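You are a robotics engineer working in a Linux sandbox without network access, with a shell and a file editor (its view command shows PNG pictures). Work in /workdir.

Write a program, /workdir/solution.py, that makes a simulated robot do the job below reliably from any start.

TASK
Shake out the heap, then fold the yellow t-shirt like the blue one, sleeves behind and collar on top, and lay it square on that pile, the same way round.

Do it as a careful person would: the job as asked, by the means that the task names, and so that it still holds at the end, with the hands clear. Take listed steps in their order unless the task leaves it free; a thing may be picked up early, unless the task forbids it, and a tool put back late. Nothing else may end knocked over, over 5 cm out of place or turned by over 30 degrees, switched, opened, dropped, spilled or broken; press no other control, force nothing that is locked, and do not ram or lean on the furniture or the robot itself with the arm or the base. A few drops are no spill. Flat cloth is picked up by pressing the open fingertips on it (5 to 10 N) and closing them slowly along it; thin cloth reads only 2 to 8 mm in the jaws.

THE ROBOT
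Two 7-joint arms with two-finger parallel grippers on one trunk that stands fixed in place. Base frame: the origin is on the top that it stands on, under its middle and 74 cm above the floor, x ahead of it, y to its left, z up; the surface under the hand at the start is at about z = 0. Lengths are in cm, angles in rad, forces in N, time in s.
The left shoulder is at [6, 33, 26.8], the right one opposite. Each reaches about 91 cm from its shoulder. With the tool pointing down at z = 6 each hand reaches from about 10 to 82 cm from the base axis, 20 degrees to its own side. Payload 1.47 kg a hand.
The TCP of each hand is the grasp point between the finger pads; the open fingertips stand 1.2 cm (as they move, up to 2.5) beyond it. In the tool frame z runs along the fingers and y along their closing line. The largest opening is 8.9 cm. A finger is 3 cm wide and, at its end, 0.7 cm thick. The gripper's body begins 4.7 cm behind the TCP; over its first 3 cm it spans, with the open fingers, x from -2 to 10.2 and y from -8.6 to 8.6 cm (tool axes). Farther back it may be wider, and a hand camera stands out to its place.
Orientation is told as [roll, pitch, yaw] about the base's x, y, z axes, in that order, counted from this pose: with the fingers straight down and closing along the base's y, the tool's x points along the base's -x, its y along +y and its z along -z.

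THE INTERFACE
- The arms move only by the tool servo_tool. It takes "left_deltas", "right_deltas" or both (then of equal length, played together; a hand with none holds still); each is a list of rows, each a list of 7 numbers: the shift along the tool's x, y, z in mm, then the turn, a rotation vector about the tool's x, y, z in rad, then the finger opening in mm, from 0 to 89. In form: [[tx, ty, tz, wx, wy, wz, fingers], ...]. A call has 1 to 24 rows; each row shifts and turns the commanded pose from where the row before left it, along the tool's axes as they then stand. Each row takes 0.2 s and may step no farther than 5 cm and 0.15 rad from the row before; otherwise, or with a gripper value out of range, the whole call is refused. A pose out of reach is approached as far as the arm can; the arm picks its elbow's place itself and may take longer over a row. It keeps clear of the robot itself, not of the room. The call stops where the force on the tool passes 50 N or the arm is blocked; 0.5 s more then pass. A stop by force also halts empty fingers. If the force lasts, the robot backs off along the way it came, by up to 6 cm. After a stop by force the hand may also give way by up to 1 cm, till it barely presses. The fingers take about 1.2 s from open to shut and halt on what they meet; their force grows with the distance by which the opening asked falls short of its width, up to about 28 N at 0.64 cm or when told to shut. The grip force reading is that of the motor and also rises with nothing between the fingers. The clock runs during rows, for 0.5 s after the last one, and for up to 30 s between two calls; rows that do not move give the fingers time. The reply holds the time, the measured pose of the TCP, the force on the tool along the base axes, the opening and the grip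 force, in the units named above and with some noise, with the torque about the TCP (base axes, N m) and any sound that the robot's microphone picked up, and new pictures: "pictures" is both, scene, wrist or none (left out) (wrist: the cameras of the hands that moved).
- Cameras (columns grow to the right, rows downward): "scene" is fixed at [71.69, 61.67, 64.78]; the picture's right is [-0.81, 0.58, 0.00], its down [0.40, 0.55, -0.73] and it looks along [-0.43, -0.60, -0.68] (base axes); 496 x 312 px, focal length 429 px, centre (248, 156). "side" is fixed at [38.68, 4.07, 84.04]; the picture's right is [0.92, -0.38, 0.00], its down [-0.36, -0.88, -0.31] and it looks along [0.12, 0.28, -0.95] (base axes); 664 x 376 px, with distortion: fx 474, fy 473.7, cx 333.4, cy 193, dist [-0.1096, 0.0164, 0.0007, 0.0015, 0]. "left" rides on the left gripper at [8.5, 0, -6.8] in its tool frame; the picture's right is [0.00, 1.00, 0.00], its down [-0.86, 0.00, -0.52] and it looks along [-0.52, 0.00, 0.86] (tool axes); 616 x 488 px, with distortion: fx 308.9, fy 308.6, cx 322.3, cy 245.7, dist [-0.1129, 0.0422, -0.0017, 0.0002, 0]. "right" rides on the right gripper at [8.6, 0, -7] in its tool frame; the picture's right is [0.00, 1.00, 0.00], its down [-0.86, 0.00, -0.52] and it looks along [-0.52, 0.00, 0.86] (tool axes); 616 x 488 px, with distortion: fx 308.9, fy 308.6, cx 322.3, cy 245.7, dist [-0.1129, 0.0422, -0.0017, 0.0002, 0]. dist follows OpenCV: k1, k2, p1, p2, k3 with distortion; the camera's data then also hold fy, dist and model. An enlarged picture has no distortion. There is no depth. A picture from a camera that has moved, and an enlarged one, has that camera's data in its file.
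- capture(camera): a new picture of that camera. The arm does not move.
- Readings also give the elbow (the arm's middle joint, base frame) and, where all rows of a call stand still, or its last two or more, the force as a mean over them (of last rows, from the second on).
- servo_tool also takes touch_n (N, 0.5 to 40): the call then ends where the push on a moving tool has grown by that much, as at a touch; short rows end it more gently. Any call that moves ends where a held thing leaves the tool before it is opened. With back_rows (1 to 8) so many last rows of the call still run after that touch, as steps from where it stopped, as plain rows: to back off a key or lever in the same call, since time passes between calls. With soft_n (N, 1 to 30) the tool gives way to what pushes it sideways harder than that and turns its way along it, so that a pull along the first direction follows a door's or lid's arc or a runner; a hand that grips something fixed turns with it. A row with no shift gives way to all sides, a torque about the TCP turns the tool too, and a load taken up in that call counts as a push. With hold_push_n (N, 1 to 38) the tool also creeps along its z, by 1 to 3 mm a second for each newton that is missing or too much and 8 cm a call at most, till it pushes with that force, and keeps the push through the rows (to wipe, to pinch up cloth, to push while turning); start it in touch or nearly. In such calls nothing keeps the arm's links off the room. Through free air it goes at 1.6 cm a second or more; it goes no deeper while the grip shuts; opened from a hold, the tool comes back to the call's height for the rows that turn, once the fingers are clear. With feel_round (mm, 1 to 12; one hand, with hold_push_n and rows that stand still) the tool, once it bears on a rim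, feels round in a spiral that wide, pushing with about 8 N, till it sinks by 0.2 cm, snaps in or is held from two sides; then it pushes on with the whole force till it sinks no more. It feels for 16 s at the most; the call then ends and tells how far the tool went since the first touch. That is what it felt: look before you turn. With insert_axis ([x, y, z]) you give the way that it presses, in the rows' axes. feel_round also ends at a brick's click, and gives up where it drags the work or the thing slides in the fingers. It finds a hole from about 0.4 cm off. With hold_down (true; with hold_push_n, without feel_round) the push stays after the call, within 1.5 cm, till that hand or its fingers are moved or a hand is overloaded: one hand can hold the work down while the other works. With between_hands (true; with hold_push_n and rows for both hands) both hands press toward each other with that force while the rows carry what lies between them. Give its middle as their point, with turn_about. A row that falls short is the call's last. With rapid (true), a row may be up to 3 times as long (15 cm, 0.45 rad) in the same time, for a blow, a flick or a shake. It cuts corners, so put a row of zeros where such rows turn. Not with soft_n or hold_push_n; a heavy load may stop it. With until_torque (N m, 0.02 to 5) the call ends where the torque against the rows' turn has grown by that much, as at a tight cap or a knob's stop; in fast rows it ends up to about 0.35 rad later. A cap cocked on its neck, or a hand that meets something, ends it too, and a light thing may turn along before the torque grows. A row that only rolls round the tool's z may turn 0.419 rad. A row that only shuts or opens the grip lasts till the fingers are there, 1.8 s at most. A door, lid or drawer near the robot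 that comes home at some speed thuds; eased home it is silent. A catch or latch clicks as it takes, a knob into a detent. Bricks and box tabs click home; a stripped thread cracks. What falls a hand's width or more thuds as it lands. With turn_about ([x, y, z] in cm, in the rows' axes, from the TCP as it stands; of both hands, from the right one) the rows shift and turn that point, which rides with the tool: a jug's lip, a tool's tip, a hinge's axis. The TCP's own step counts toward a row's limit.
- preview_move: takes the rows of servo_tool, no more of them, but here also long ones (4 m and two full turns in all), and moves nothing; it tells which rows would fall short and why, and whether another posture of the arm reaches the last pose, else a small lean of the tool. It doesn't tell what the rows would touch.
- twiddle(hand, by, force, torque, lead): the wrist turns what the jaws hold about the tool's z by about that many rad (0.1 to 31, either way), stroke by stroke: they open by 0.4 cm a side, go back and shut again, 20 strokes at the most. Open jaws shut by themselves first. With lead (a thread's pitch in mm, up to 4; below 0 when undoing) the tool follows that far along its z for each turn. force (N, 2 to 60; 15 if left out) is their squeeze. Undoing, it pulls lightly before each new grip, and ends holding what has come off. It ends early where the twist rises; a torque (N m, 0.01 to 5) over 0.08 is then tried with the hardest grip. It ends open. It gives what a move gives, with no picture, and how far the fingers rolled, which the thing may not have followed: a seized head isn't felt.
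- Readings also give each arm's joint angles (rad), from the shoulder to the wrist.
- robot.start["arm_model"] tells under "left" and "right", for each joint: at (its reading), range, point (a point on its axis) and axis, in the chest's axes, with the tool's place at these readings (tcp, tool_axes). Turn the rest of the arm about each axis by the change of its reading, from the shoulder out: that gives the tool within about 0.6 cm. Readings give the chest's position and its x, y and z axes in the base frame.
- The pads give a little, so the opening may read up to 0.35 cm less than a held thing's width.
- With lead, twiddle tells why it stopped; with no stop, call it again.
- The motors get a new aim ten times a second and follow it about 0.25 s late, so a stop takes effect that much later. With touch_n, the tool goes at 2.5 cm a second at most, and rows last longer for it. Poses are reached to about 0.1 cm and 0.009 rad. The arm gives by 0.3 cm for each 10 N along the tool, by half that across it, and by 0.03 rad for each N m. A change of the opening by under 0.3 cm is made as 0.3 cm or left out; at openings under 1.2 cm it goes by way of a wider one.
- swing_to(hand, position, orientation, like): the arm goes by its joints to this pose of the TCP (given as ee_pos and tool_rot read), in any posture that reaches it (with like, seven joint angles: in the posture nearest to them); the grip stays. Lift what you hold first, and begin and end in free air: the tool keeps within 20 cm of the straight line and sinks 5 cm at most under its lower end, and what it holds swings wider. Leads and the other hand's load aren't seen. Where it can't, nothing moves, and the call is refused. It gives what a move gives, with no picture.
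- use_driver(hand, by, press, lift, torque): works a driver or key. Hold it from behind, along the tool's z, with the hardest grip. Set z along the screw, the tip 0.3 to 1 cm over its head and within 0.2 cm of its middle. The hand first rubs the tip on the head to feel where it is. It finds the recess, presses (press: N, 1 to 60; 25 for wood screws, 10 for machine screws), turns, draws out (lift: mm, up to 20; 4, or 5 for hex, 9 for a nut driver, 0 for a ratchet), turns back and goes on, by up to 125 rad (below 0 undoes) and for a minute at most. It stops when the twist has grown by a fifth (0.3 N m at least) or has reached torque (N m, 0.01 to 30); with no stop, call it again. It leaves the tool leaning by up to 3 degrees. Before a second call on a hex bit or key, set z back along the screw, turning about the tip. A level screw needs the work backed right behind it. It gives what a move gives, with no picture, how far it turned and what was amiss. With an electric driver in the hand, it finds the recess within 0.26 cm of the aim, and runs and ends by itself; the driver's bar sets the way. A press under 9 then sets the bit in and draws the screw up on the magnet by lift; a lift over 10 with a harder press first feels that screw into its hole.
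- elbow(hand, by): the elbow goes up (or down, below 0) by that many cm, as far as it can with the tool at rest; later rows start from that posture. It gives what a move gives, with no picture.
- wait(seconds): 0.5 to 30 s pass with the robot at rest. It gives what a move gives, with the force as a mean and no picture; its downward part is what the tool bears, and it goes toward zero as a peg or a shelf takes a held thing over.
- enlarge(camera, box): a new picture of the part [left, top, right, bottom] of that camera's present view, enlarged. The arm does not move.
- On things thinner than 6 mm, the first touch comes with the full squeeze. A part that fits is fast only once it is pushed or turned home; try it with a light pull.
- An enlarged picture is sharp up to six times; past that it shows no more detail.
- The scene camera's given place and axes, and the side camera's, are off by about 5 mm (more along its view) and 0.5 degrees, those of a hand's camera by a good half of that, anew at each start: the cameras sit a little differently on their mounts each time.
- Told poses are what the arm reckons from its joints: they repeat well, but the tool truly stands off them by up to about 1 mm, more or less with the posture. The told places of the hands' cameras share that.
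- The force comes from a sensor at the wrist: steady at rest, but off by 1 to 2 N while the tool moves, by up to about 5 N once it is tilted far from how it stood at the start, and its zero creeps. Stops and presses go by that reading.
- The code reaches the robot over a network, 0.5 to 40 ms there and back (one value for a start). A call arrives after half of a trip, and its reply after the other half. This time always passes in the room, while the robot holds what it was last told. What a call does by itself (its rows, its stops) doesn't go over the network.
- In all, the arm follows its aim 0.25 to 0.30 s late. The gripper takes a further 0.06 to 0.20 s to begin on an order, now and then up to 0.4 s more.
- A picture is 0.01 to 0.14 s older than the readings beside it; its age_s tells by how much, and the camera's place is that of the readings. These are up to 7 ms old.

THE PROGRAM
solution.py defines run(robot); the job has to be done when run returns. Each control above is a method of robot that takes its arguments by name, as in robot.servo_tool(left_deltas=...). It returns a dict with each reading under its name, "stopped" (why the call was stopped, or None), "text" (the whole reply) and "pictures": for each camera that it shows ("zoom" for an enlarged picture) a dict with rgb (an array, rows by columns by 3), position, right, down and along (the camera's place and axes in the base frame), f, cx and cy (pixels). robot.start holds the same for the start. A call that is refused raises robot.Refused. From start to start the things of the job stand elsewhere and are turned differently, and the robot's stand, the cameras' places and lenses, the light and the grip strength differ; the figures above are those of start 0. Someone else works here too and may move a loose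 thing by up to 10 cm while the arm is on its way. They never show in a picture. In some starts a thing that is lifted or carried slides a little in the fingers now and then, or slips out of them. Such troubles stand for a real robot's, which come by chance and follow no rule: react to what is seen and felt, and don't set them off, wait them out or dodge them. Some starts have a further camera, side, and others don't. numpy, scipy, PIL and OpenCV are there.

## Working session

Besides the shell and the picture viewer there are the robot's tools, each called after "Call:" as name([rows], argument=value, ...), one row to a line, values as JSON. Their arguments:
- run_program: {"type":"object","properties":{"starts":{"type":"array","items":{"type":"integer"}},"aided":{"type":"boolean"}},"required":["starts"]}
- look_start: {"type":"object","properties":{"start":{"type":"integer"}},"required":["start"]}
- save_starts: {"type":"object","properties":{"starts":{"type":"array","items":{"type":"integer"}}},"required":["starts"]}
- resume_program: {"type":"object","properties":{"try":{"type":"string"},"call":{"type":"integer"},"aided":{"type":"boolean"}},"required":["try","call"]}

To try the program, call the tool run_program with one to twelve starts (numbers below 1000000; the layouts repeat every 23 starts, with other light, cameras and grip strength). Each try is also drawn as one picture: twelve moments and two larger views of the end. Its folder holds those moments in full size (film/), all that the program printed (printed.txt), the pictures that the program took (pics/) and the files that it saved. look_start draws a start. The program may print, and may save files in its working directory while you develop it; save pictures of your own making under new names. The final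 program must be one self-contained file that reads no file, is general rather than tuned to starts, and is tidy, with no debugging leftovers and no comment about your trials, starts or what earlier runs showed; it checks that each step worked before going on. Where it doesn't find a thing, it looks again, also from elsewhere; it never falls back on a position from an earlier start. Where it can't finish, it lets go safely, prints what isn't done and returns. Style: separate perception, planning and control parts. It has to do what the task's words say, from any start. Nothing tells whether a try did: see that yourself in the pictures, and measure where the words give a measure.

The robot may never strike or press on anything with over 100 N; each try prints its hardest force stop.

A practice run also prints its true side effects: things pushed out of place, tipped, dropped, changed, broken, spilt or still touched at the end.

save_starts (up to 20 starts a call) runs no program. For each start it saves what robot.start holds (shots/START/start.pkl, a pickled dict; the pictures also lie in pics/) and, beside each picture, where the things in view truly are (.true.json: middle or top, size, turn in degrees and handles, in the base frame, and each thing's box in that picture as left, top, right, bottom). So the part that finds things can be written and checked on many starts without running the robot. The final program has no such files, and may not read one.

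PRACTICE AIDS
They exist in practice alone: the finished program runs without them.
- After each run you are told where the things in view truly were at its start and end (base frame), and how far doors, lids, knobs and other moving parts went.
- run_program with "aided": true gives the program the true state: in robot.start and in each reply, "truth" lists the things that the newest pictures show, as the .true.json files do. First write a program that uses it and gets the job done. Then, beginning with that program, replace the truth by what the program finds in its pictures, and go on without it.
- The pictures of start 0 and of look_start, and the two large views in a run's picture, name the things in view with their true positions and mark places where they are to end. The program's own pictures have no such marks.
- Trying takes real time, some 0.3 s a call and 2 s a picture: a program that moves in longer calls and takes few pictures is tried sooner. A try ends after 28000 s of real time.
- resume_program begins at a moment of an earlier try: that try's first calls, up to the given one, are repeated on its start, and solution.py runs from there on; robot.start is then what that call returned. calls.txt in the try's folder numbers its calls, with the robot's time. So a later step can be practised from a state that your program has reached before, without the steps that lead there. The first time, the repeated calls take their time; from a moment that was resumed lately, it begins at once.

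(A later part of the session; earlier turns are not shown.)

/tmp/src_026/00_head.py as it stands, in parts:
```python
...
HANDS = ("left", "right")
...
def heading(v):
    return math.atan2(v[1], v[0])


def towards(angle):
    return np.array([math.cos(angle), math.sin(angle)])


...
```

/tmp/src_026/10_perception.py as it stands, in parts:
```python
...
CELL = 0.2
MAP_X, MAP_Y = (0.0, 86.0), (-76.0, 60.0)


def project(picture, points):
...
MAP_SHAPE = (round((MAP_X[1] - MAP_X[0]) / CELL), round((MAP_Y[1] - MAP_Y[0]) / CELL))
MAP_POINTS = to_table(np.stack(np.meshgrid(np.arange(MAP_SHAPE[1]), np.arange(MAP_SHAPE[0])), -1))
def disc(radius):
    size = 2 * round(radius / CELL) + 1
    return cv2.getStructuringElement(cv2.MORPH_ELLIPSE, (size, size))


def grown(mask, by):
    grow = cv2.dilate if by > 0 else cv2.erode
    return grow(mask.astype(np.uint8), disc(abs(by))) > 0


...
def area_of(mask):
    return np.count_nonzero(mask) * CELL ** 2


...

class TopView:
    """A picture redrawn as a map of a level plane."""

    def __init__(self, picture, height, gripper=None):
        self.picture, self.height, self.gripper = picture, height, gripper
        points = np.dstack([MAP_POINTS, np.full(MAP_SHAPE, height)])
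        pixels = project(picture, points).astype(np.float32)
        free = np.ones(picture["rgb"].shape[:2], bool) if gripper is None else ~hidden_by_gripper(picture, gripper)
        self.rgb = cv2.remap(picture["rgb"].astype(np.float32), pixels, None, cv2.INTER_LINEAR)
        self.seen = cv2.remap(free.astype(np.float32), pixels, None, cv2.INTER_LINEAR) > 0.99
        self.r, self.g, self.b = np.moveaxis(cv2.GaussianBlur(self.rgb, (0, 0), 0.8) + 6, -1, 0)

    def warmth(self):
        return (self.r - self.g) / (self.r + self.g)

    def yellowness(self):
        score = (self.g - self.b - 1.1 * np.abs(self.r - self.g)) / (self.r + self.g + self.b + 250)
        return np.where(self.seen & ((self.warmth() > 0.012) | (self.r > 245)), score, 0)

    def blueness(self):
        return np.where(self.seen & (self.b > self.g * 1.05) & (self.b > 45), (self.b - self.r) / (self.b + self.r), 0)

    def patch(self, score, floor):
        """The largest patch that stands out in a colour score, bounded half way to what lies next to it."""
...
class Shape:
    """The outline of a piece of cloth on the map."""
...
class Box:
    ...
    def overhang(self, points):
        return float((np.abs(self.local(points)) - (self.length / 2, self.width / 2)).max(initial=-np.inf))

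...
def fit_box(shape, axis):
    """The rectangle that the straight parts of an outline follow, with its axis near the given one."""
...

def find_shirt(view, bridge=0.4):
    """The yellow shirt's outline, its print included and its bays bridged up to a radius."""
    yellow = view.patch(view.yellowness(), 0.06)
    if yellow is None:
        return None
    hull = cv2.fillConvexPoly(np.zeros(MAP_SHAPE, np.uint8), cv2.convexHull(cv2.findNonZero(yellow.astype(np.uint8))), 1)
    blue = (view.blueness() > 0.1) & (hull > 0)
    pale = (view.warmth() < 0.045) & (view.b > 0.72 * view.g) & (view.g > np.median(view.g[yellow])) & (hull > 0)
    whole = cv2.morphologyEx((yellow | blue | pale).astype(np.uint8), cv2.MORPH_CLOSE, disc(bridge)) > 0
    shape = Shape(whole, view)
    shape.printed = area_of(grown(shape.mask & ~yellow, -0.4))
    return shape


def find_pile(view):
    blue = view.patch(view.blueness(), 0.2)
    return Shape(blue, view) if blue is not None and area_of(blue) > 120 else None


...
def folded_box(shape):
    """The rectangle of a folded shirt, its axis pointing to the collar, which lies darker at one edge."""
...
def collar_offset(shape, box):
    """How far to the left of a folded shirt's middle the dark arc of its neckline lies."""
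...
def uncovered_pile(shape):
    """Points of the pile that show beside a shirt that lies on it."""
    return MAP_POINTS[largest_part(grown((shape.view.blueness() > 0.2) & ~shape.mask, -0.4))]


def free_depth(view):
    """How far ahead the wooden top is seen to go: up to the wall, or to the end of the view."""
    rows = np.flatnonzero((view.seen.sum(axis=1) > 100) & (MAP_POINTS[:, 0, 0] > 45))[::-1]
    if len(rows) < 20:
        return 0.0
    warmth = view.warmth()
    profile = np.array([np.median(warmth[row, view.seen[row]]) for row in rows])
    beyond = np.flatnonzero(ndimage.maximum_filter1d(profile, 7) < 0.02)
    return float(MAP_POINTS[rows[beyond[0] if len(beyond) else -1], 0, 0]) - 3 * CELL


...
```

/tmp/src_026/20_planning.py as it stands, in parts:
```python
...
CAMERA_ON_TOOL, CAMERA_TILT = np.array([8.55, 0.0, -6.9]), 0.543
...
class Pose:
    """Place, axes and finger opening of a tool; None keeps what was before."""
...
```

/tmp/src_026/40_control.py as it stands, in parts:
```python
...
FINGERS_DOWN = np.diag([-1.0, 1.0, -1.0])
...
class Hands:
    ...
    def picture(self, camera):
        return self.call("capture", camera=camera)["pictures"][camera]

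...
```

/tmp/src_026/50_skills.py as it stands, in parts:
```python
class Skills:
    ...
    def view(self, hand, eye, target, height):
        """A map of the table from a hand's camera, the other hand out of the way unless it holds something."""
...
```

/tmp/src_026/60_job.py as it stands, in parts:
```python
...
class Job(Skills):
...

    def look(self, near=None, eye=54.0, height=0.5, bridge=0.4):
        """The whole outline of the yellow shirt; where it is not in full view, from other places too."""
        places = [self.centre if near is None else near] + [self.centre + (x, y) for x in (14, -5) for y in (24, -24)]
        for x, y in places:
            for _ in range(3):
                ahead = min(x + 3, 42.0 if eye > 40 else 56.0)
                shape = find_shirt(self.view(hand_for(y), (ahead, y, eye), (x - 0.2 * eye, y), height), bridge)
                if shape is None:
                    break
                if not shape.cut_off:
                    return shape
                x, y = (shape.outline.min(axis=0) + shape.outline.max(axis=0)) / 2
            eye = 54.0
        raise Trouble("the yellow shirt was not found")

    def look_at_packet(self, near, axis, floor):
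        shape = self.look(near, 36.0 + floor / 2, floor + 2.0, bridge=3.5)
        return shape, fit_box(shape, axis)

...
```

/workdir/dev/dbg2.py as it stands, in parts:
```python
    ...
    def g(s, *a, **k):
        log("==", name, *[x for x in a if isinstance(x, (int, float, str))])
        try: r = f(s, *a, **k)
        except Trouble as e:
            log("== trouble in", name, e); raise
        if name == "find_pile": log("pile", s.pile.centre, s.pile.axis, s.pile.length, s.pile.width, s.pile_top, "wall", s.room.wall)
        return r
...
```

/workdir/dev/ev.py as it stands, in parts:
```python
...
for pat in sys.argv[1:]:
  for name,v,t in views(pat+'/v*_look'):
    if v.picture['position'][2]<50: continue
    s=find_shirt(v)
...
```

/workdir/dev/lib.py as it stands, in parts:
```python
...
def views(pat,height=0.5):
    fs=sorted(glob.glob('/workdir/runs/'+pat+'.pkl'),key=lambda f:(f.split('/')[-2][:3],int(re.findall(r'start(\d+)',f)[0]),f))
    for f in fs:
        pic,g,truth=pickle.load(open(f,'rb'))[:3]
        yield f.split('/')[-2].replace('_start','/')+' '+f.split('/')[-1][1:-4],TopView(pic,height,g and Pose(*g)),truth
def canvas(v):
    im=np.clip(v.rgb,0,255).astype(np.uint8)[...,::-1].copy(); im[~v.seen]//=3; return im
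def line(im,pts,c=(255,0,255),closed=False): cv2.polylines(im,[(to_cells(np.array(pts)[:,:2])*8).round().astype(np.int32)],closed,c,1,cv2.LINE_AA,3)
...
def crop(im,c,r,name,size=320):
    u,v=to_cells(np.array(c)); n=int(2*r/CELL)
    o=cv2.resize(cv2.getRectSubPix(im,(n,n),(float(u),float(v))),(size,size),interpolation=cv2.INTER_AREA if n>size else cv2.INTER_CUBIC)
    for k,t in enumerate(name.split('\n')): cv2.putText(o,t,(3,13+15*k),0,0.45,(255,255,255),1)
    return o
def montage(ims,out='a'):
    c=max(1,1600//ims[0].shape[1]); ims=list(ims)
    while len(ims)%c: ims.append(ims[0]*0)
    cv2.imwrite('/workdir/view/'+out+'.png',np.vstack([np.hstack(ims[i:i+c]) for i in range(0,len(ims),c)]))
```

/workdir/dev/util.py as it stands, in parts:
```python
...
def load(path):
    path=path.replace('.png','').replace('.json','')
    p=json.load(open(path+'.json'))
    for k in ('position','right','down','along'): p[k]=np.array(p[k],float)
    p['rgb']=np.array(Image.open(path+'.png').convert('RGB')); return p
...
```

```bash
cd /workdir && cat > dev/cast.py <<'E'
import sys; sys.path.insert(0,'/workdir/dev')
from lib import *
rows=[]
for f in sorted(glob.glob('/workdir/shots/*/start.pkl'),key=lambda f:int(f.split('/')[-2])):
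    s=pickle.load(open(f,'rb')); n=int(f.split('/')[-2])
    for h in HANDS:
        pic=s['pictures'][h]
        axes=Rotation.from_euler('xyz',s[h+'_tool_rot']).as_matrix()@FINGERS_DOWN
        v=TopView(pic,0.0,Pose(np.array(s[h+'_ee_pos']),axes,89.))
        m=v.seen&(MAP_POINTS[...,0]>15)&(MAP_POINTS[...,0]<66)&(np.abs(MAP_POINTS[...,1])<28)&~grown(v.yellowness()>0.08,3)&(v.blueness()<0.05)
        c=np.median(v.rgb[m],0); rows.append((n,h,c,np.median(v.warmth()[m]),np.percentile(v.warmth()[m],3),np.median((v.b/v.g)[m]),np.percentile(v.yellowness()[m],99),m.sum()))
for key,k in (('warmth',3),('b/g',5)):
    rows.sort(key=lambda r:r[k]); print(key)
    for r in rows[:7]+rows[-5:]: print('  ',r[0],r[1],r[2].round(),'w %.3f w3 %.3f b/g %.2f y99 %.3f n %d'%r[3:])
rows.sort(key=lambda r:r[2][1]); print('bright')
for r in rows[:4]+rows[-4:]: print('  ',r[0],r[1],r[2].round(),'w %.3f w3 %.3f b/g %.2f y99 %.3f n %d'%r[3:])
w=np.array([r[3] for r in rows]); print(len(w),w.mean(),w.std(),np.percentile(w,[1,5,25,50,75,95,99]).round(3))
w=np.array([r[5] for r in rows]); print(w.mean(),w.std(),np.percentile(w,[1,5,25,50,75,95,99]).round(3))
E
python3 dev/cast.py
```

```text
warmth
   1038 right [222. 193. 149.] w 0.067 w3 0.032 b/g 0.78 y99 0.024 n 33608
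   1055 right [217. 187. 152.] w 0.071 w3 0.057 b/g 0.82 y99 0.010 n 42092
   1059 left [156. 134. 101.] w 0.072 w3 0.055 b/g 0.77 y99 0.024 n 30755
   1005 left [170. 145. 103.] w 0.072 w3 0.058 b/g 0.72 y99 0.040 n 33899
   4 left [183. 157. 126.] w 0.074 w3 0.059 b/g 0.82 y99 0.010 n 20220
   13 right [154. 132. 105.] w 0.074 w3 0.061 b/g 0.81 y99 0.013 n 48914
   1009 left [179. 155. 122.] w 0.075 w3 0.057 b/g 0.80 y99 0.015 n 13135
   16 left [185. 138.  95.] w 0.137 w3 0.118 b/g 0.71 y99 0.069 n 12486
   1011 left [182. 136.  89.] w 0.141 w3 0.126 b/g 0.67 y99 0.008 n 20725
   11 left [152. 112.  75.] w 0.144 w3 0.126 b/g 0.68 y99 0.007 n 27118
   1054 left [226. 165. 107.] w 0.153 w3 0.138 b/g 0.66 y99 -0.005 n 24302
   1019 right [166. 117.  72.] w 0.165 w3 0.142 b/g 0.64 y99 0.003 n 49586
b/g
   0 left [88. 67. 35.] w 0.127 w3 0.106 b/g 0.56 y99 0.035 n 28369
   0 right [118.  92.  52.] w 0.118 w3 0.101 b/g 0.60 y99 0.040 n 33057
   1001 left [127.  98.  59.] w 0.119 w3 0.100 b/g 0.62 y99 0.032 n 15230
   1035 left [137. 104.  63.] w 0.135 w3 0.116 b/g 0.63 y99 0.021 n 11990
   1001 right [139. 106.  65.] w 0.126 w3 0.100 b/g 0.64 y99 0.027 n 44000
   1019 right [166. 117.  72.] w 0.165 w3 0.142 b/g 0.64 y99 0.003 n 49586
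   1021 left [166. 123.  77.] w 0.137 w3 0.119 b/g 0.65 y99 0.017 n 6541
   4 right [171. 144. 116.] w 0.081 w3 0.069 b/g 0.81 y99 0.006 n 45972
   10 left [216. 183. 148.] w 0.079 w3 0.063 b/g 0.81 y99 0.008 n 13537
   4 left [183. 157. 126.] w 0.074 w3 0.059 b/g 0.82 y99 0.010 n 20220
   1055 right [217. 187. 152.] w 0.071 w3 0.057 b/g 0.82 y99 0.010 n 42092
   17 right [226. 186. 153.] w 0.093 w3 0.081 b/g 0.83 y99 -0.004 n 57731
bright
   0 left [88. 67. 35.] w 0.127 w3 0.106 b/g 0.56 y99 0.035 n 28369
   1041 left [117.  87.  55.] w 0.136 w3 0.112 b/g 0.66 y99 0.017 n 20256
   1036 right [108.  87.  60.] w 0.098 w3 0.081 b/g 0.71 y99 0.027 n 34963
   20 left [111.  88.  59.] w 0.111 w3 0.094 b/g 0.70 y99 0.018 n 15854
   1046 left [249. 191. 132.] w 0.123 w3 0.071 b/g 0.70 y99 0.031 n 14908
   1028 right [244. 192. 142.] w 0.112 w3 0.050 b/g 0.75 y99 0.023 n 40002
   1038 right [222. 193. 149.] w 0.067 w3 0.032 b/g 0.78 y99 0.024 n 33608
   18 right [241. 198. 148.] w 0.093 w3 0.035 b/g 0.76 y99 0.035 n 52924
166 0.1065126 0.017990163 [0.072 0.077 0.095 0.107 0.121 0.135 0.147]
0.7300766 0.047988206 [0.616 0.653 0.699 0.732 0.766 0.805 0.819]
```

```bash
cd /workdir && cat > dev/pale.py <<'E'
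import sys; sys.path.insert(0,'/workdir/dev')
from lib import *
def plain(view, bridge=0.4):
    yellow = view.patch(view.yellowness(), 0.06)
    hull = cv2.fillConvexPoly(np.zeros(MAP_SHAPE, np.uint8), cv2.convexHull(cv2.findNonZero(yellow.astype(np.uint8))), 1)
    blue = (view.blueness() > 0.1) & (hull > 0)
    whole = cv2.morphologyEx((yellow | blue).astype(np.uint8), cv2.MORPH_CLOSE, disc(bridge)) > 0
    shape = Shape(whole, view)
    shape.printed = area_of(grown(shape.mask & ~yellow, -0.4))
    return shape
ims=[];n=0
for pat in sys.argv[1:]:
  for name,v,t in views(pat+'/v*_look'):
    z=v.picture['position'][2]; packet=z<37 or (z<40 and v.picture['position'][1]<-20)
    if packet: v=TopView(v.picture,2.0 if z<37 else 6.2,v.gripper)
    br=3.5 if packet else 0.4
    a=find_shirt(v,br)
    if a is None: continue
    b=plain(v,br); n+=1
    d=area_of(a.mask^b.mask)
    if d>(1.0 if packet else 12) and '/72' not in name:
        print(name,packet,'diff %.1f pr %.0f %.0f'%(d,a.printed,b.printed))
        im=canvas(v); line(im,a.outline); line(im,b.outline,(255,255,0)); ims.append(crop(im,a.centre,16 if packet else 30,name,320))
print(n)
if ims: montage(ims[:25])
E
time python3 dev/pale.py '026_*' '025_*' '024_*' '023_*' | tail -40
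```

```text
026/67 02_look False diff 15.8 pr 20 8
026/74 02_look False diff 12.0 pr 15 8
026/77 02_look False diff 13.2 pr 16 6
026/78 02_look False diff 12.2 pr 16 8
025/55 02_look False diff 16.4 pr 22 9
025/56 02_look False diff 15.3 pr 19 8
025/57 02_look False diff 14.4 pr 20 9
025/57 12_look False diff 31.7 pr 33 6
025/57 21_look True diff 1.0 pr 41 40
025/58 02_look False diff 16.7 pr 21 8
025/59 02_look False diff 15.9 pr 21 8
025/61 03_look False diff 15.4 pr 19 7
025/64 02_look False diff 16.7 pr 22 8
024/36 02_look False diff 15.7 pr 20 8
024/38 03_look False diff 16.4 pr 23 9
024/39 02_look False diff 15.6 pr 22 9
024/44 02_look False diff 12.2 pr 14 7
024/46 02_look False diff 15.6 pr 21 9
024/47 02_look False diff 15.0 pr 21 9
024/47 11_look True diff 3.7 pr 41 38
024/48 03_look False diff 16.1 pr 18 6
024/50 02_look False diff 14.7 pr 16 8
431
real	1m30.291s
user	1m29.020s
sys	0m5.868s
```

View /workdir/view/a.png

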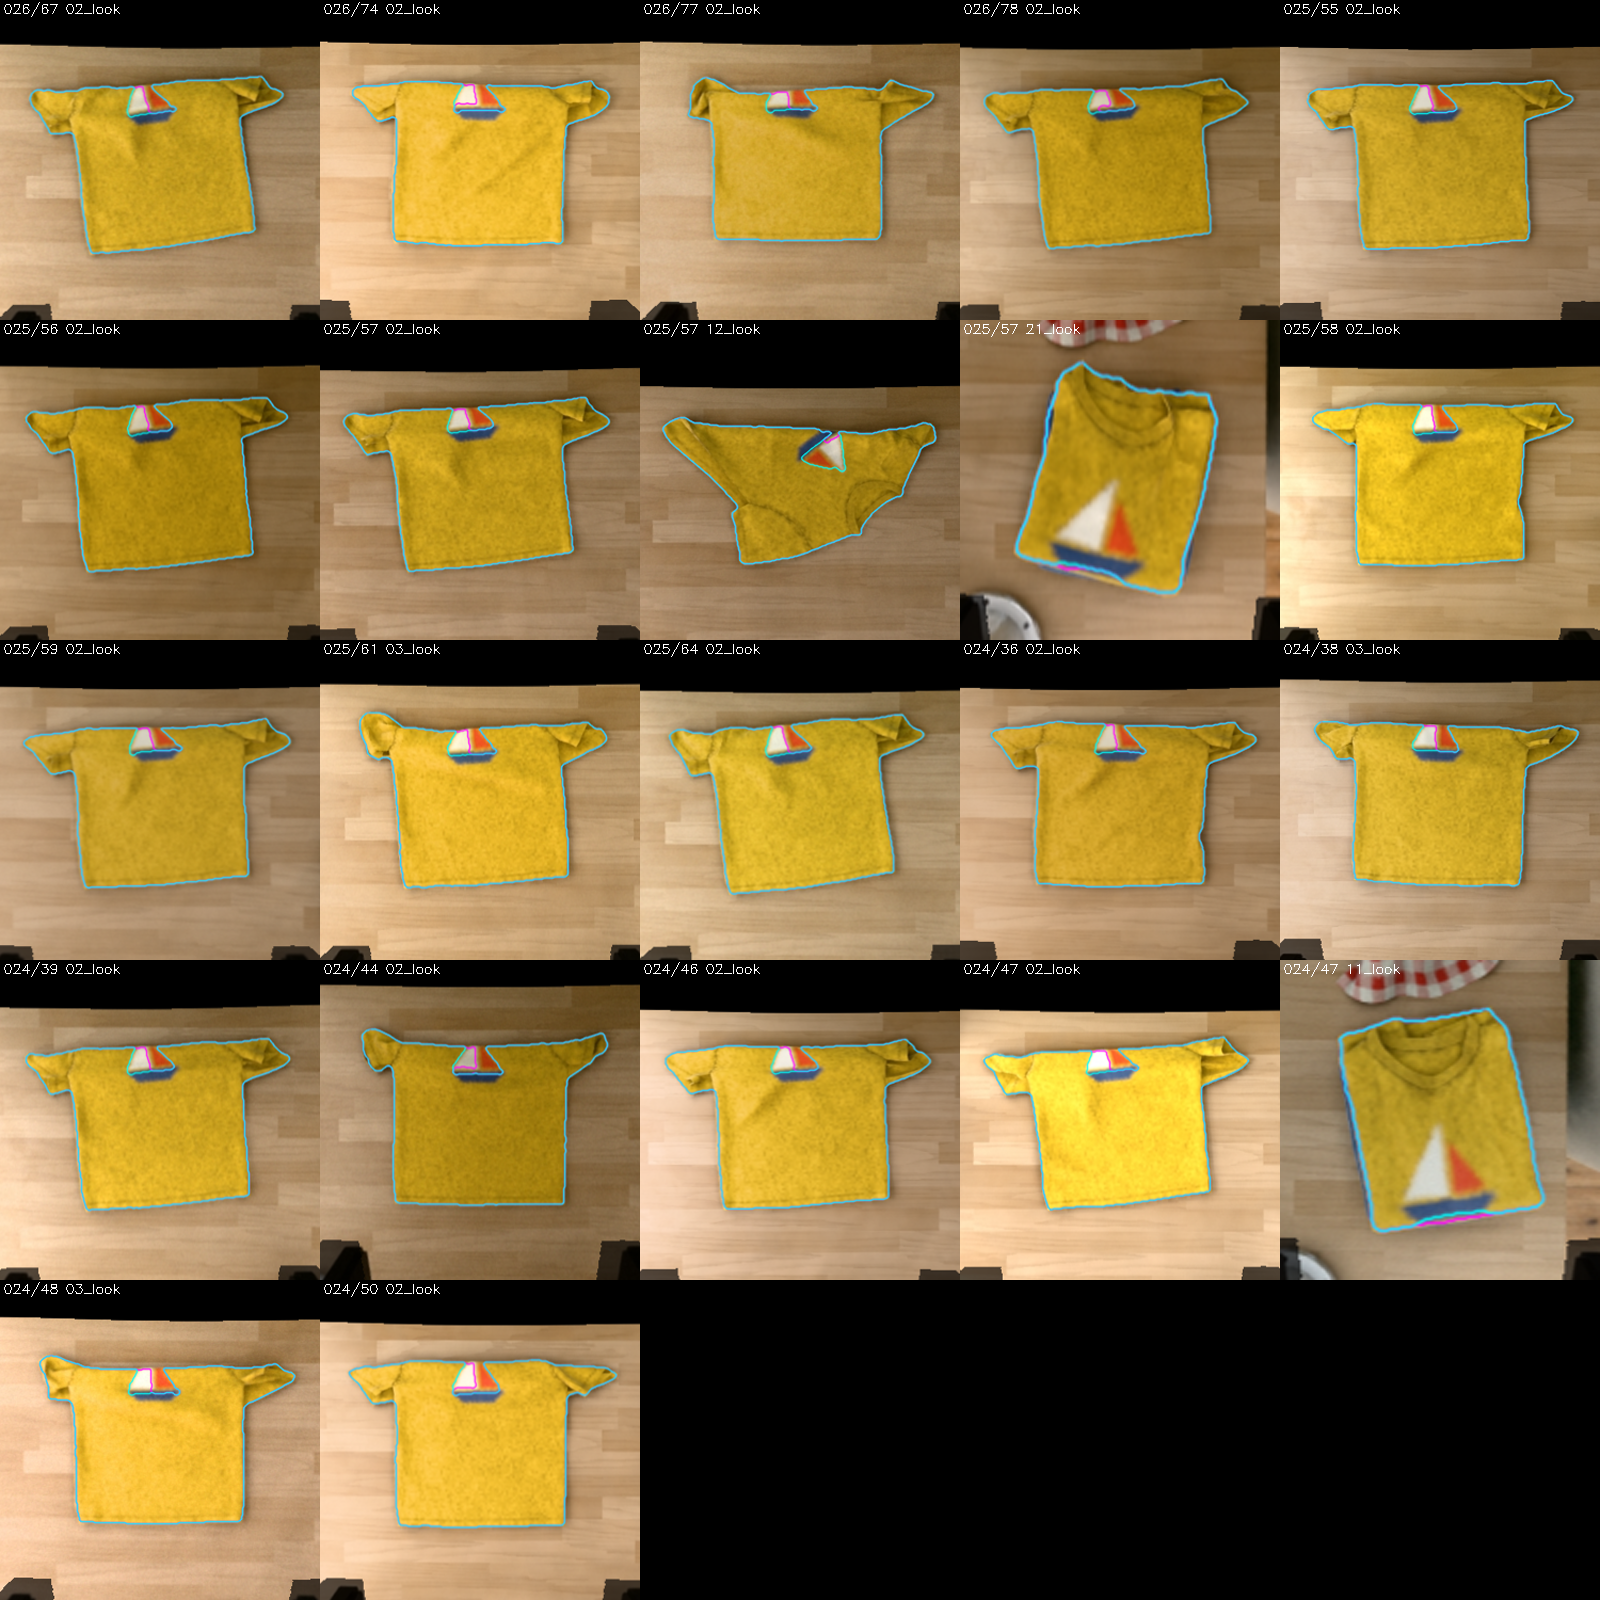

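```bash
cd /workdir && python3 - <<'E'
import re
p='src/10_perception.py'; s=open(p).read()
a=s.index('def find_shirt'); b=s.index('def find_pile')
s=s[:a]+'''def find_shirt(view, folded=False):
    """The yellow shirt's outline with its print; a folded shirt's print may reach its edge, so bays are bridged."""
    yellow = view.patch(view.yellowness(), 0.06)
    if yellow is None:
        return None
    hull = cv2.convexHull(cv2.findNonZero(yellow.astype(np.uint8)))
    within = cv2.fillConvexPoly(np.zeros(MAP_SHAPE, np.uint8), hull, 1) > 0
    inked = view.blueness() > 0.1
    if folded:
        inked |= (view.warmth() < 0.045) & (view.b > 0.72 * view.g) & (view.g > np.median(view.g[yellow]))
    whole = cv2.morphologyEx((yellow | (inked & within)).astype(np.uint8), cv2.MORPH_CLOSE, disc(3.5 if folded else 0.4))
    shape = Shape(whole > 0, view)
    shape.printed = area_of(grown(shape.mask & ~yellow, -0.4))
    return shape


'''+s[b:]
open(p,'w').write(s)
p='src/60_job.py'; s=open(p).read()
s=s.replace("def look(self, near=None, eye=54.0, height=0.5, bridge=0.4):","def look(self, near=None, eye=54.0, height=0.5, folded=False):")
s=s.replace("(x - 0.2 * eye, y), height), bridge)","(x - 0.2 * eye, y), height), folded)")
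s=s.replace("floor + 2.0, bridge=3.5)","floor + 2.0, folded=True)")
open(p,'w').write(s)
E
grep -n bridge src/*.py; ls runs/026_start67/pics | head -30; cat runs/026_start67/pics/$(ls runs/026_start67/pics | grep json | sed -n 6p) | head -c 700
```

```text
src/10_perception.py:203:    """The yellow shirt's outline with its print; a folded shirt's print may reach its edge, so bays are bridged."""
000_left.json
000_left.png
000_right.json
000_right.png
000_scene.json
000_scene.png
000_side.json
000_side.png
005_left.json
005_left.png
008_right.json
008_right.png
011_right.json
011_right.png
015_right.json
015_right.png
017_left.json
017_left.png
038_left.json
038_left.png
059_left.json
059_left.png
074_left.json
074_left.png
087_left.json
087_left.png
099_left.json
099_left.png
113_right.json
113_right.png
{"position": [35.94, -30.08, 44.21], "right": [-0.0005, -0.9846, 0.1747], "down": [-0.9978, 0.0121, 0.0649], "along": [-0.0659, -0.1742, -0.9825], "f": 308.9, "cx": 322.3, "cy": 245.7, "fy": 308.6, "dist": [-0.1129, 0.0422, -0.0017, 0.0002, 0], "model": "radial", "age_s": 0.034}
```

```bash
cd /workdir && cat > dev/stress.py <<'E'
"""perception under colour casts: table chroma moved to extremes"""
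import sys,json; sys.path.insert(0,'/workdir/dev')
from lib import *
from multiprocessing import Pool
CASTS=[(0.045,0.84,150),(0.045,0.70,150),(0.175,0.60,120),(0.175,0.74,120),(0.125,0.53,60),(0.09,0.88,150),(0.10,0.74,205),(0.06,0.80,205),(0.16,0.66,180),(0.07,0.75,65)]
def load(d,n):
    p=json.load(open(f'{d}/pics/{n}.json')); p['rgb']=cv2.imread(f'{d}/pics/{n}.png')[...,::-1].copy(); return p
def grip(p):
    R=np.column_stack([p['right'],p['down'],p['along']])@np.linalg.inv(np.array([[0,1,0],[-.856,0,-.517],[-.517,0,.856]]).T)
    R=Rotation.from_matrix(R).as_matrix(); return Pose(np.array(p['position'])-R@CAMERA_ON_TOOL,R,89.)
def table(p):
    v=TopView(p,0.,grip(p)); m=v.seen&(MAP_POINTS[...,0]>15)&(MAP_POINTS[...,0]<66)&(np.abs(MAP_POINTS[...,1]+8)<40)&~grown(v.yellowness()>0.08,3)&(v.blueness()<0.05)
    return np.median(v.rgb[m],0)
def recast(p,c0,cast):
    w,bg,g=cast; tgt=np.array([(g+6)*(1+w)/(1-w)-6,g,(g+6)*bg-6])
    return dict(p,rgb=np.clip(p['rgb']*(tgt/c0),0,255).astype(np.uint8))
def one(d):
    names=sorted(f[:-5] for f in os.listdir(d+'/pics') if f.endswith('json') and not f.startswith('000'))
    P={n:load(d,n) for n in names}; out=[]
    c0={h:table([p for n,p in P.items() if h in n][-3 if h=='left' else 1]) for h in HANDS}
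    pile=None
    for i,(n,p) in enumerate(P.items()):
        h=n.split('_')[1]; z=p['position'][2]; g=grip(p)
        def res(q):
            if i==0: return 'wall',np.array([free_depth(TopView(q,0.,g))])
            if h=='right' and i<len(P)-2:
                s=find_pile(TopView(q,3.7,g))
                if s is None: return 'pile',np.array([99.])
                b=folded_box(s); return 'pile',np.r_[b.centre,b.length,b.width,10*heading(b.axis),s.cut_off*5]
            if h=='right' or z<37:
                s=find_shirt(TopView(q,6.2 if h=='right' else 2.,g),True)
                if s is None: return 'packet',np.array([99.])
                b=fit_box(s,towards(0)); return 'packet',np.r_[b.centre,b.length,b.width,10*heading(b.axis),b.overhang(s.outline),s.printed/20,collar_offset(s,b)/2,max(0,b.overhang(uncovered_pile(s)))*(h=='right')]
            s=find_shirt(TopView(q,0.5,g))
            if s is None: return 'shirt',np.array([99.])
            return 'shirt',np.r_[s.outline.min(0),s.outline.max(0),s.area/40,s.printed/10,s.cut_off*5]
        k,r0=res(p)
        for j,c in enumerate(CASTS):
            r=res(recast(p,c0[h],c))[1]; e=np.abs(r-r0)
            out.append((d[-7:]+' '+n,k,j,e.max(),int(e.argmax())))
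    return out
if __name__=='__main__':
    ds=sorted(sum((glob.glob('/workdir/runs/'+a) for a in sys.argv[1:]),[]))
    cv2.setNumThreads(1)
    R=sum(Pool(8).map(one,ds),[])
    for j,c in enumerate(CASTS):
        print(c,' | '.join('%s med %.2f max %.1f n>1: %d/%d'%(k,np.median(e),max(e),sum(x>1 for x in e),len(e)) for k in ('wall','pile','shirt','packet') for e in [[r[3] for r in R if r[1]==k and r[2]==j]]))
    for r in sorted(R,key=lambda r:-r[3])[:25]: print(r[0],r[1],CASTS[r[2]],'%.1f'%r[3],r[4])
E
nproc; time python3 dev/stress.py '026_start6[79]' '026_start7[0346]' '025_start6[24]'
```

```text
2
(0.045, 0.84, 150) wall med 0.20 max 0.2 n>1: 0/8 | pile med 0.14 max 0.8 n>1: 0/42 | shirt med 0.02 max 3.9 n>1: 3/51 | packet med 0.08 max 0.4 n>1: 0/24
(0.045, 0.7, 150) wall med 0.20 max 0.2 n>1: 0/8 | pile med 0.06 max 0.5 n>1: 0/42 | shirt med 0.06 max 3.9 n>1: 3/51 | packet med 0.18 max 0.3 n>1: 0/24
(0.175, 0.6, 120) wall med 0.40 max 0.4 n>1: 0/8 | pile med 0.51 max 148.8 n>1: 7/42 | shirt med 0.08 max 12.5 n>1: 3/51 | packet med 1.08 max 148.1 n>1: 15/24
(0.175, 0.74, 120) wall med 0.40 max 0.4 n>1: 0/8 | pile med 0.15 max 1.2 n>1: 1/42 | shirt med 80.15 max 191.4 n>1: 42/51 | packet med 148.05 max 163.7 n>1: 23/24
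(0.125, 0.53, 60) wall med 0.10 max 0.2 n>1: 0/8 | pile med 147.87 max 149.1 n>1: 42/42 | shirt med 0.19 max 35.6 n>1: 3/51 | packet med 1.19 max 143.9 n>1: 24/24
(0.09, 0.88, 150) wall med 0.00 max 0.2 n>1: 0/8 | pile med 0.13 max 0.8 n>1: 0/42 | shirt med 0.08 max 3.8 n>1: 1/51 | packet med 0.10 max 0.4 n>1: 0/24
(0.1, 0.74, 205) wall med 9.70 max 25.8 n>1: 4/8 | pile med 0.05 max 0.3 n>1: 0/42 | shirt med 0.20 max 0.5 n>1: 0/51 | packet med 0.18 max 0.3 n>1: 0/24
(0.06, 0.8, 205) wall med 9.70 max 25.8 n>1: 4/8 | pile med 0.09 max 0.8 n>1: 0/42 | shirt med 0.18 max 0.8 n>1: 0/51 | packet med 0.11 max 0.2 n>1: 0/24
(0.16, 0.66, 180) wall med 0.20 max 0.4 n>1: 0/8 | pile med 0.22 max 1.2 n>1: 2/42 | shirt med 21.80 max 47.1 n>1: 32/51 | packet med 1.20 max 31.5 n>1: 21/24
(0.07, 0.75, 65) wall med 0.10 max 0.2 n>1: 0/8 | pile med 0.05 max 0.8 n>1: 0/42 | shirt med 0.06 max 2.6 n>1: 1/51 | packet med 0.12 max 0.4 n>1: 0/24
start70 017_left shirt (0.175, 0.74, 120) 191.4 4
start69 017_left shirt (0.175, 0.74, 120) 190.5 4
start62 014_left shirt (0.175, 0.74, 120) 188.3 4
start70 122_left packet (0.175, 0.74, 120) 163.7 6
start76 139_left packet (0.175, 0.74, 120) 163.6 6
start67 122_left packet (0.175, 0.74, 120) 161.5 6
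start69 119_left packet (0.175, 0.74, 120) 161.5 6
start73 119_left packet (0.175, 0.74, 120) 159.8 6
start62 109_left packet (0.175, 0.74, 120) 158.5 6
start76 156_right packet (0.175, 0.74, 120) 149.2 1
start76 169_right packet (0.175, 0.74, 120) 149.2 1
start76 135_right pile (0.125, 0.53, 60) 149.1 1
start76 014_right pile (0.125, 0.53, 60) 149.1 1
start76 011_right pile (0.125, 0.53, 60) 149.0 1
start76 132_right pile (0.125, 0.53, 60) 149.0 1
start64 108_right pile (0.125, 0.53, 60) 149.0 1
start64 011_right pile (0.125, 0.53, 60) 149.0 1
start70 116_right pile (0.125, 0.53, 60) 149.0 1
start64 112_right pile (0.125, 0.53, 60) 148.9 1
start70 011_right pile (0.125, 0.53, 60) 148.9 1
start64 015_right pile (0.125, 0.53, 60) 148.9 1
start70 015_right pile (0.175, 0.6, 120) 148.8 1
start70 015_right pile (0.125, 0.53, 60) 148.8 1
start70 119_right pile (0.175, 0.6, 120) 148.8 1
start70 119_right pile (0.125, 0.53, 60) 148.8 1
real	1m57.826s
user	3m20.051s
sys	0m29.429s
```

```bash
cd /workdir && python3 - <<'E'
p='src/10_perception.py'; s=open(p).read()
s=s.replace('''MAP_X, MAP_Y = (0.0, 86.0), (-76.0, 60.0)
''','''MAP_X, MAP_Y = (0.0, 86.0), (-76.0, 60.0)
WOOD = np.array([176.0, 141.0, 101.0])
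''')
s=s.replace('''class TopView:
    """A picture redrawn as a map of a level plane."""
''','''def colour_gains(colours):
    """Gains that take out a camera's cast and exposure, judged by the wooden top that fills most of a view."""
    r, g, b = colours.T
    wood = colours[(r > g) & (g > b) & (b > 0.42 * g) & (r < 250)]
    return (WOOD / np.median(wood, axis=0) if len(wood) > 2000 else np.ones(3)).astype(np.float32)


class TopView:
    """A picture redrawn as a map of a level plane."""
''')
s=s.replace('''        self.rgb = cv2.remap(picture["rgb"].astype(np.float32), pixels, None, cv2.INTER_LINEAR)
        self.seen = cv2.remap(free.astype(np.float32), pixels, None, cv2.INTER_LINEAR) > 0.99
''','''        raw = cv2.remap(picture["rgb"].astype(np.float32), pixels, None, cv2.INTER_LINEAR)
        self.seen = cv2.remap(free.astype(np.float32), pixels, None, cv2.INTER_LINEAR) > 0.99
        self.rgb = raw * colour_gains(raw[self.seen])
        self.glaring = cv2.GaussianBlur(raw[..., 0], (0, 0), 0.8) > 239
''')
s=s.replace("((self.warmth() > 0.012) | (self.r > 245))","((self.warmth() > 0.012) | self.glaring)")
s=s.replace("    warmth = view.warmth()\n    profile","    warmth = np.where(view.glaring, 1.0, view.warmth())\n    profile")
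open(p,'w').write(s)
E
sed -i 's/^def table(p):/def table(p):\n    G["WOOD"]=WOOD/; s/return np.median(v.rgb\[m\],0)/raw=cv2.remap(p["rgb"],project(p,np.dstack([MAP_POINTS,0*m])).astype(np.float32),None,1); return np.median(raw[m],0)/; s/Pool(8)/Pool(2)/' dev/stress.py
time python3 dev/stress.py '026_start6[79]' '026_start7[0346]' '025_start6[24]'
```

```text
(0.045, 0.84, 150) wall med 0.00 max 0.0 n>1: 0/8 | pile med 0.04 max 0.5 n>1: 0/42 | shirt med 0.01 max 0.2 n>1: 0/51 | packet med 0.02 max 0.1 n>1: 0/24
(0.045, 0.7, 150) wall med 0.00 max 0.0 n>1: 0/8 | pile med 0.05 max 0.5 n>1: 0/42 | shirt med 0.01 max 0.2 n>1: 0/51 | packet med 0.02 max 0.1 n>1: 0/24
(0.175, 0.6, 120) wall med 0.00 max 0.2 n>1: 0/8 | pile med 0.00 max 0.2 n>1: 0/42 | shirt med 0.01 max 0.7 n>1: 0/51 | packet med 0.02 max 0.1 n>1: 0/24
(0.175, 0.74, 120) wall med 0.00 max 0.2 n>1: 0/8 | pile med 0.00 max 0.2 n>1: 0/42 | shirt med 0.01 max 0.7 n>1: 0/51 | packet med 0.01 max 0.1 n>1: 0/24
(0.125, 0.53, 60) wall med 0.00 max 0.0 n>1: 0/8 | pile med 0.01 max 0.2 n>1: 0/42 | shirt med 0.01 max 0.5 n>1: 0/51 | packet med 0.02 max 0.1 n>1: 0/24
(0.09, 0.88, 150) wall med 0.00 max 0.0 n>1: 0/8 | pile med 0.04 max 0.5 n>1: 0/42 | shirt med 0.02 max 0.2 n>1: 0/51 | packet med 0.02 max 1.1 n>1: 1/24
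(0.1, 0.74, 205) wall med 0.00 max 0.2 n>1: 0/8 | pile med 0.03 max 0.2 n>1: 0/42 | shirt med 0.20 max 6.9 n>1: 4/51 | packet med 0.18 max 0.3 n>1: 0/24
(0.06, 0.8, 205) wall med 0.00 max 0.2 n>1: 0/8 | pile med 0.03 max 0.5 n>1: 0/42 | shirt med 0.18 max 0.4 n>1: 0/51 | packet med 0.11 max 0.2 n>1: 0/24
(0.16, 0.66, 180) wall med 0.00 max 0.2 n>1: 0/8 | pile med 0.03 max 0.2 n>1: 0/42 | shirt med 0.20 max 3.7 n>1: 4/51 | packet med 0.22 max 0.4 n>1: 0/24
(0.07, 0.75, 65) wall med 0.00 max 0.0 n>1: 0/8 | pile med 0.01 max 0.2 n>1: 0/42 | shirt med 0.01 max 0.1 n>1: 0/51 | packet med 0.01 max 0.1 n>1: 0/24
start76 037_left shirt (0.1, 0.74, 205) 6.9 5
start76 085_left shirt (0.1, 0.74, 205) 5.2 5
start76 072_left shirt (0.1, 0.74, 205) 5.2 5
start76 037_left shirt (0.16, 0.66, 180) 3.7 5
start76 057_left shirt (0.1, 0.74, 205) 2.7 5
start76 085_left shirt (0.16, 0.66, 180) 2.0 5
start76 072_left shirt (0.16, 0.66, 180) 2.0 5
start76 057_left shirt (0.16, 0.66, 180) 1.9 5
start64 145_right packet (0.09, 0.88, 150) 1.1 6
start64 017_left shirt (0.1, 0.74, 205) 0.8 2
start64 017_left shirt (0.16, 0.66, 180) 0.8 2
start73 016_left shirt (0.175, 0.6, 120) 0.7 2
start73 016_left shirt (0.175, 0.74, 120) 0.7 2
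start67 038_left shirt (0.16, 0.66, 180) 0.6 5
start69 036_left shirt (0.16, 0.66, 180) 0.6 5
start73 038_left shirt (0.16, 0.66, 180) 0.6 5
start64 036_left shirt (0.16, 0.66, 180) 0.6 5
start74 037_left shirt (0.16, 0.66, 180) 0.6 5
start73 016_left shirt (0.125, 0.53, 60) 0.5 2
start73 016_left shirt (0.1, 0.74, 205) 0.5 2
start70 008_right pile (0.06, 0.8, 205) 0.5 3
start70 008_right pile (0.09, 0.88, 150) 0.5 3
start70 008_right pile (0.045, 0.84, 150) 0.5 3
start70 008_right pile (0.045, 0.7, 150) 0.5 3
start70 040_left shirt (0.16, 0.66, 180) 0.5 5
real	1m48.833s
user	3m2.391s
sys	0m25.978s
```

```bash
cd /workdir && sed -i 's/score = (self.g - self.b - 1.1 \* np.abs(self.r - self.g))/score = (self.g - self.b - 1.1 * np.maximum(self.r - self.g, 0))/' src/10_perception.py && cat > dev/s2.py <<'E'
import sys; sys.path.insert(0,'/workdir/dev')
from stress import *
d='/workdir/runs/026_start76'; ims=[]
for n in ('037_left','085_left'):
    p=load(d,n); c0=table(p)
    for c in (None,(0.1,0.74,205),(0.16,0.66,180),(0.12,0.70,195)):
        q=p if c is None else recast(p,c0,c); v=TopView(q,0.5,grip(p)); s=find_shirt(v)
        im=canvas(v); line(im,s.outline); y=v.patch(v.yellowness(),0.06); im[s.mask&~y]=(255,0,0)
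        ims.append(crop(im,s.centre,30,'%s\n%.0f'%(c,s.printed),400)); print(c0,c,np.percentile(q['rgb'][200:260,280:360].reshape(-1,3),[5,50,95],axis=0).tolist())
montage(ims)
E
python3 dev/s2.py
```

```text
[182. 141.  96.] None [[175.0, 131.0, 27.0], [213.0, 165.0, 55.0], [249.0, 189.0, 113.05000000000018]]
[182. 141.  96.] (0.1, 0.74, 205) [[242.0, 190.0, 42.0], [255.0, 239.0, 86.0], [255.0, 255.0, 176.10000000000036]]
[182. 141.  96.] (0.16, 0.66, 180) [[241.0, 167.0, 32.0], [255.0, 210.0, 66.0], [255.0, 241.0, 137.05000000000018]]
[182. 141.  96.] (0.12, 0.7, 195) [[240.0, 181.0, 37.0], [255.0, 228.0, 77.0], [255.0, 255.0, 158.05000000000018]]
[178. 138.  94.] None [[221.0, 167.0, 25.0], [242.0, 184.0, 35.0], [255.0, 195.0, 44.0]]
[178. 138.  94.] (0.1, 0.74, 205) [[255.0, 248.0, 39.0], [255.0, 255.0, 55.0], [255.0, 255.0, 70.0]]
[178. 138.  94.] (0.16, 0.66, 180) [[255.0, 217.0, 31.0], [255.0, 240.0, 43.0], [255.0, 254.0, 54.0]]
[178. 138.  94.] (0.12, 0.7, 195) [[255.0, 235.0, 35.0], [255.0, 255.0, 50.0], [255.0, 255.0, 63.0]]
```

View /workdir/view/a.png

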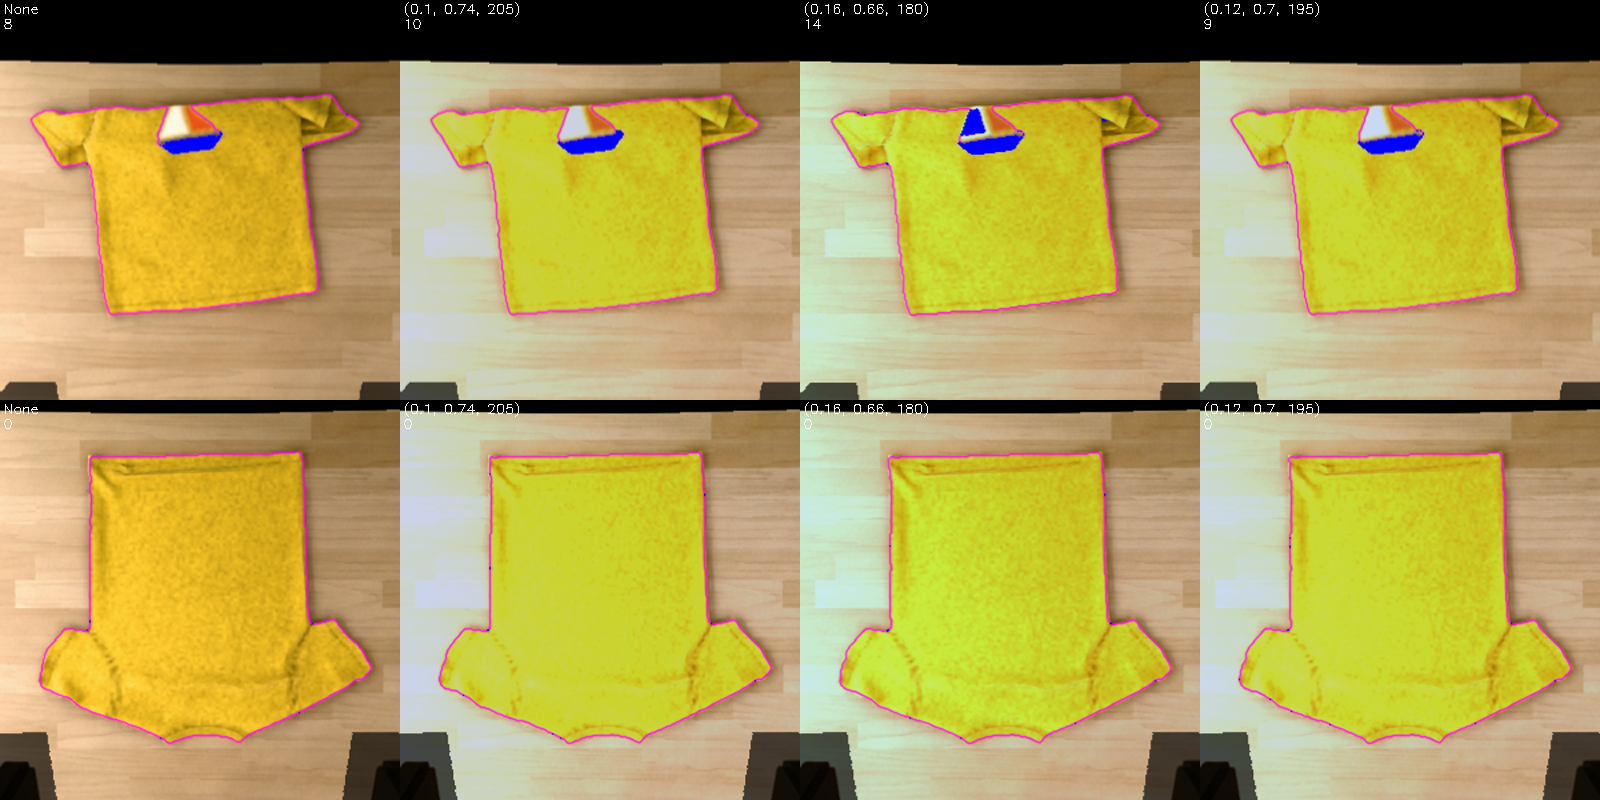

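```bash
cd /workdir && python3 - <<'E'
p='src/10_perception.py'; s=open(p).read()
old='        return np.where(self.seen & (self.b > self.g * 1.05) & (self.b > 45), (self.b - self.r) / (self.b + self.r), 0)\n'
new='''        score = (self.b - self.r) / (self.b + self.r)
        return np.where(self.seen & ~self.glaring & (self.b > self.g * 1.05) & (self.b > 45), score, 0)
'''
assert old in s; open(p,'w').write(s.replace(old,new))
E
cat > dev/regress.py <<'E'
"""old against new perception on the real pictures"""
import sys; sys.path.insert(0,'/workdir/dev')
from stress import *
O={'__name__':'o'}; exec(''.join(open(f).read() for f in sorted(glob.glob('/tmp/src_026/*.py'))),O)
def one(d):
    names=sorted(f[:-5] for f in os.listdir(d+'/pics') if f.endswith('json') and not f.startswith('000')); out=[]
    for i,n in enumerate(names):
        p=load(d,n); h=n.split('_')[1]; z=p['position'][2]; g=grip(p)
        def res(M,fold):
            T=M['TopView']
            if i==0: return 'wall',np.array([M['free_depth'](T(p,0.,g))])
            if h=='right' and p['position'][1]<-15:
                s=M['find_shirt'](T(p,6.2,g),fold)
                if s is None or s.area<200 or s.centre[1]>-25:
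                    s=M['find_pile'](T(p,3.7,g))
                    if s is None: return 'pile',np.zeros(6)
                    b=M['folded_box'](s); return 'pile',np.r_[b.centre,b.length,b.width,10*heading(b.axis),s.cut_off*5]
            if h=='right' or z<37:
                s=M['find_shirt'](T(p,6.2 if h=='right' else 2.,g),fold)
                b=fit_box(s,towards(0)); return 'packet',np.r_[b.centre,b.length,b.width,10*heading(b.axis),b.overhang(s.outline),s.printed/20,collar_offset(s,b)/2,max(0,b.overhang(uncovered_pile(s)))*(h=='right')]
            s=M['find_shirt'](T(p,0.5,g))
            return 'shirt',np.r_[s.outline.min(0),s.outline.max(0),s.area/40,s.cut_off*5]
        try: k,a=res(O,3.5); _,b=res(G,True); e=np.abs(a-b); out.append((d[-11:]+' '+n,k,e.max(),int(e.argmax()),b-a))
        except Exception as x: print(d,n,repr(x))
    return out
ds=sorted(sum((glob.glob('/workdir/runs/'+a) for a in sys.argv[1:]),[])); cv2.setNumThreads(1)
R=sum(Pool(2).map(one,ds),[])
for k in ('wall','pile','shirt','packet'):
    e=[r[2] for r in R if r[1]==k]; print(k,len(e),np.percentile(e,[50,90,99,100]).round(2),'bias',np.median([r[4] for r in R if r[1]==k],0).round(2))
for r in sorted(R,key=lambda r:-r[2])[:14]: print(r[0],r[1],'%.1f'%r[2],r[3])
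E
time python3 dev/regress.py '026_*' '025_*' '024_*' '022_*'
```

```text
wall 37 [0.  0.2 0.2 0.2] bias [0.]
pile 205 [0.07 0.2  0.7  0.78] bias [ 0.   -0.   -0.02 -0.04  0.    0.  ]
shirt 347 [0.02 0.34 2.19 3.66] bias [ 0.  0.  0.  0. -0.  0.]
packet 153 [ 0.03  0.38  4.29 17.06] bias [0. 0. 0. 0. 0. 0. 0. 0. 0.]
025_start58 219_right packet 17.1 3
024_start44 260_right packet 4.7 4
024_start48 130_left packet 3.9 7
024_start49 017_left shirt 3.7 3
026_start68 016_left shirt 3.6 3
026_start72 187_right packet 3.2 2
022_start35 174_right packet 3.1 3
026_start72 079_left shirt 2.3 4
024_start54 117_left packet 2.2 4
026_start72 258_left shirt 2.2 4
026_start72 058_left shirt 2.2 4
024_start54 119_right packet 1.6 4
026_start72 223_left shirt 1.5 4
026_start72 038_left shirt 1.4 4
real	2m51.495s
user	4m50.090s
sys	0m30.871s
```

```bash
cd /workdir && cat > dev/s3.py <<'E'
import sys; sys.path.insert(0,'/workdir/dev')
from stress import *
O={'__name__':'o'}; exec(''.join(open(f).read() for f in sorted(glob.glob('/tmp/src_026/*.py'))),O)
ims=[]
for a in '025_start58/219_right 024_start44/260_right 024_start48/130_left 024_start49/017_left 026_start68/016_left 022_start35/174_right 024_start54/117_left 024_start54/119_right'.split():
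    d,n=a.split('/'); p=load('/workdir/runs/'+d,n); g=grip(p); fold='right' in n or p['position'][2]<37; h=6.2 if 'right' in n else 2. if fold else 1.
    v=TopView(p,h,g); s=find_shirt(v,fold); o=O['find_shirt'](O['TopView'](p,h,g),3.5 if fold else 0.4)
    im=canvas(v); line(im,o.outline); line(im,s.outline,(255,255,0)); ims.append(crop(im,s.centre,24,a,400))
montage(ims)
E
python3 dev/s3.py
```

```text
(no output)
```

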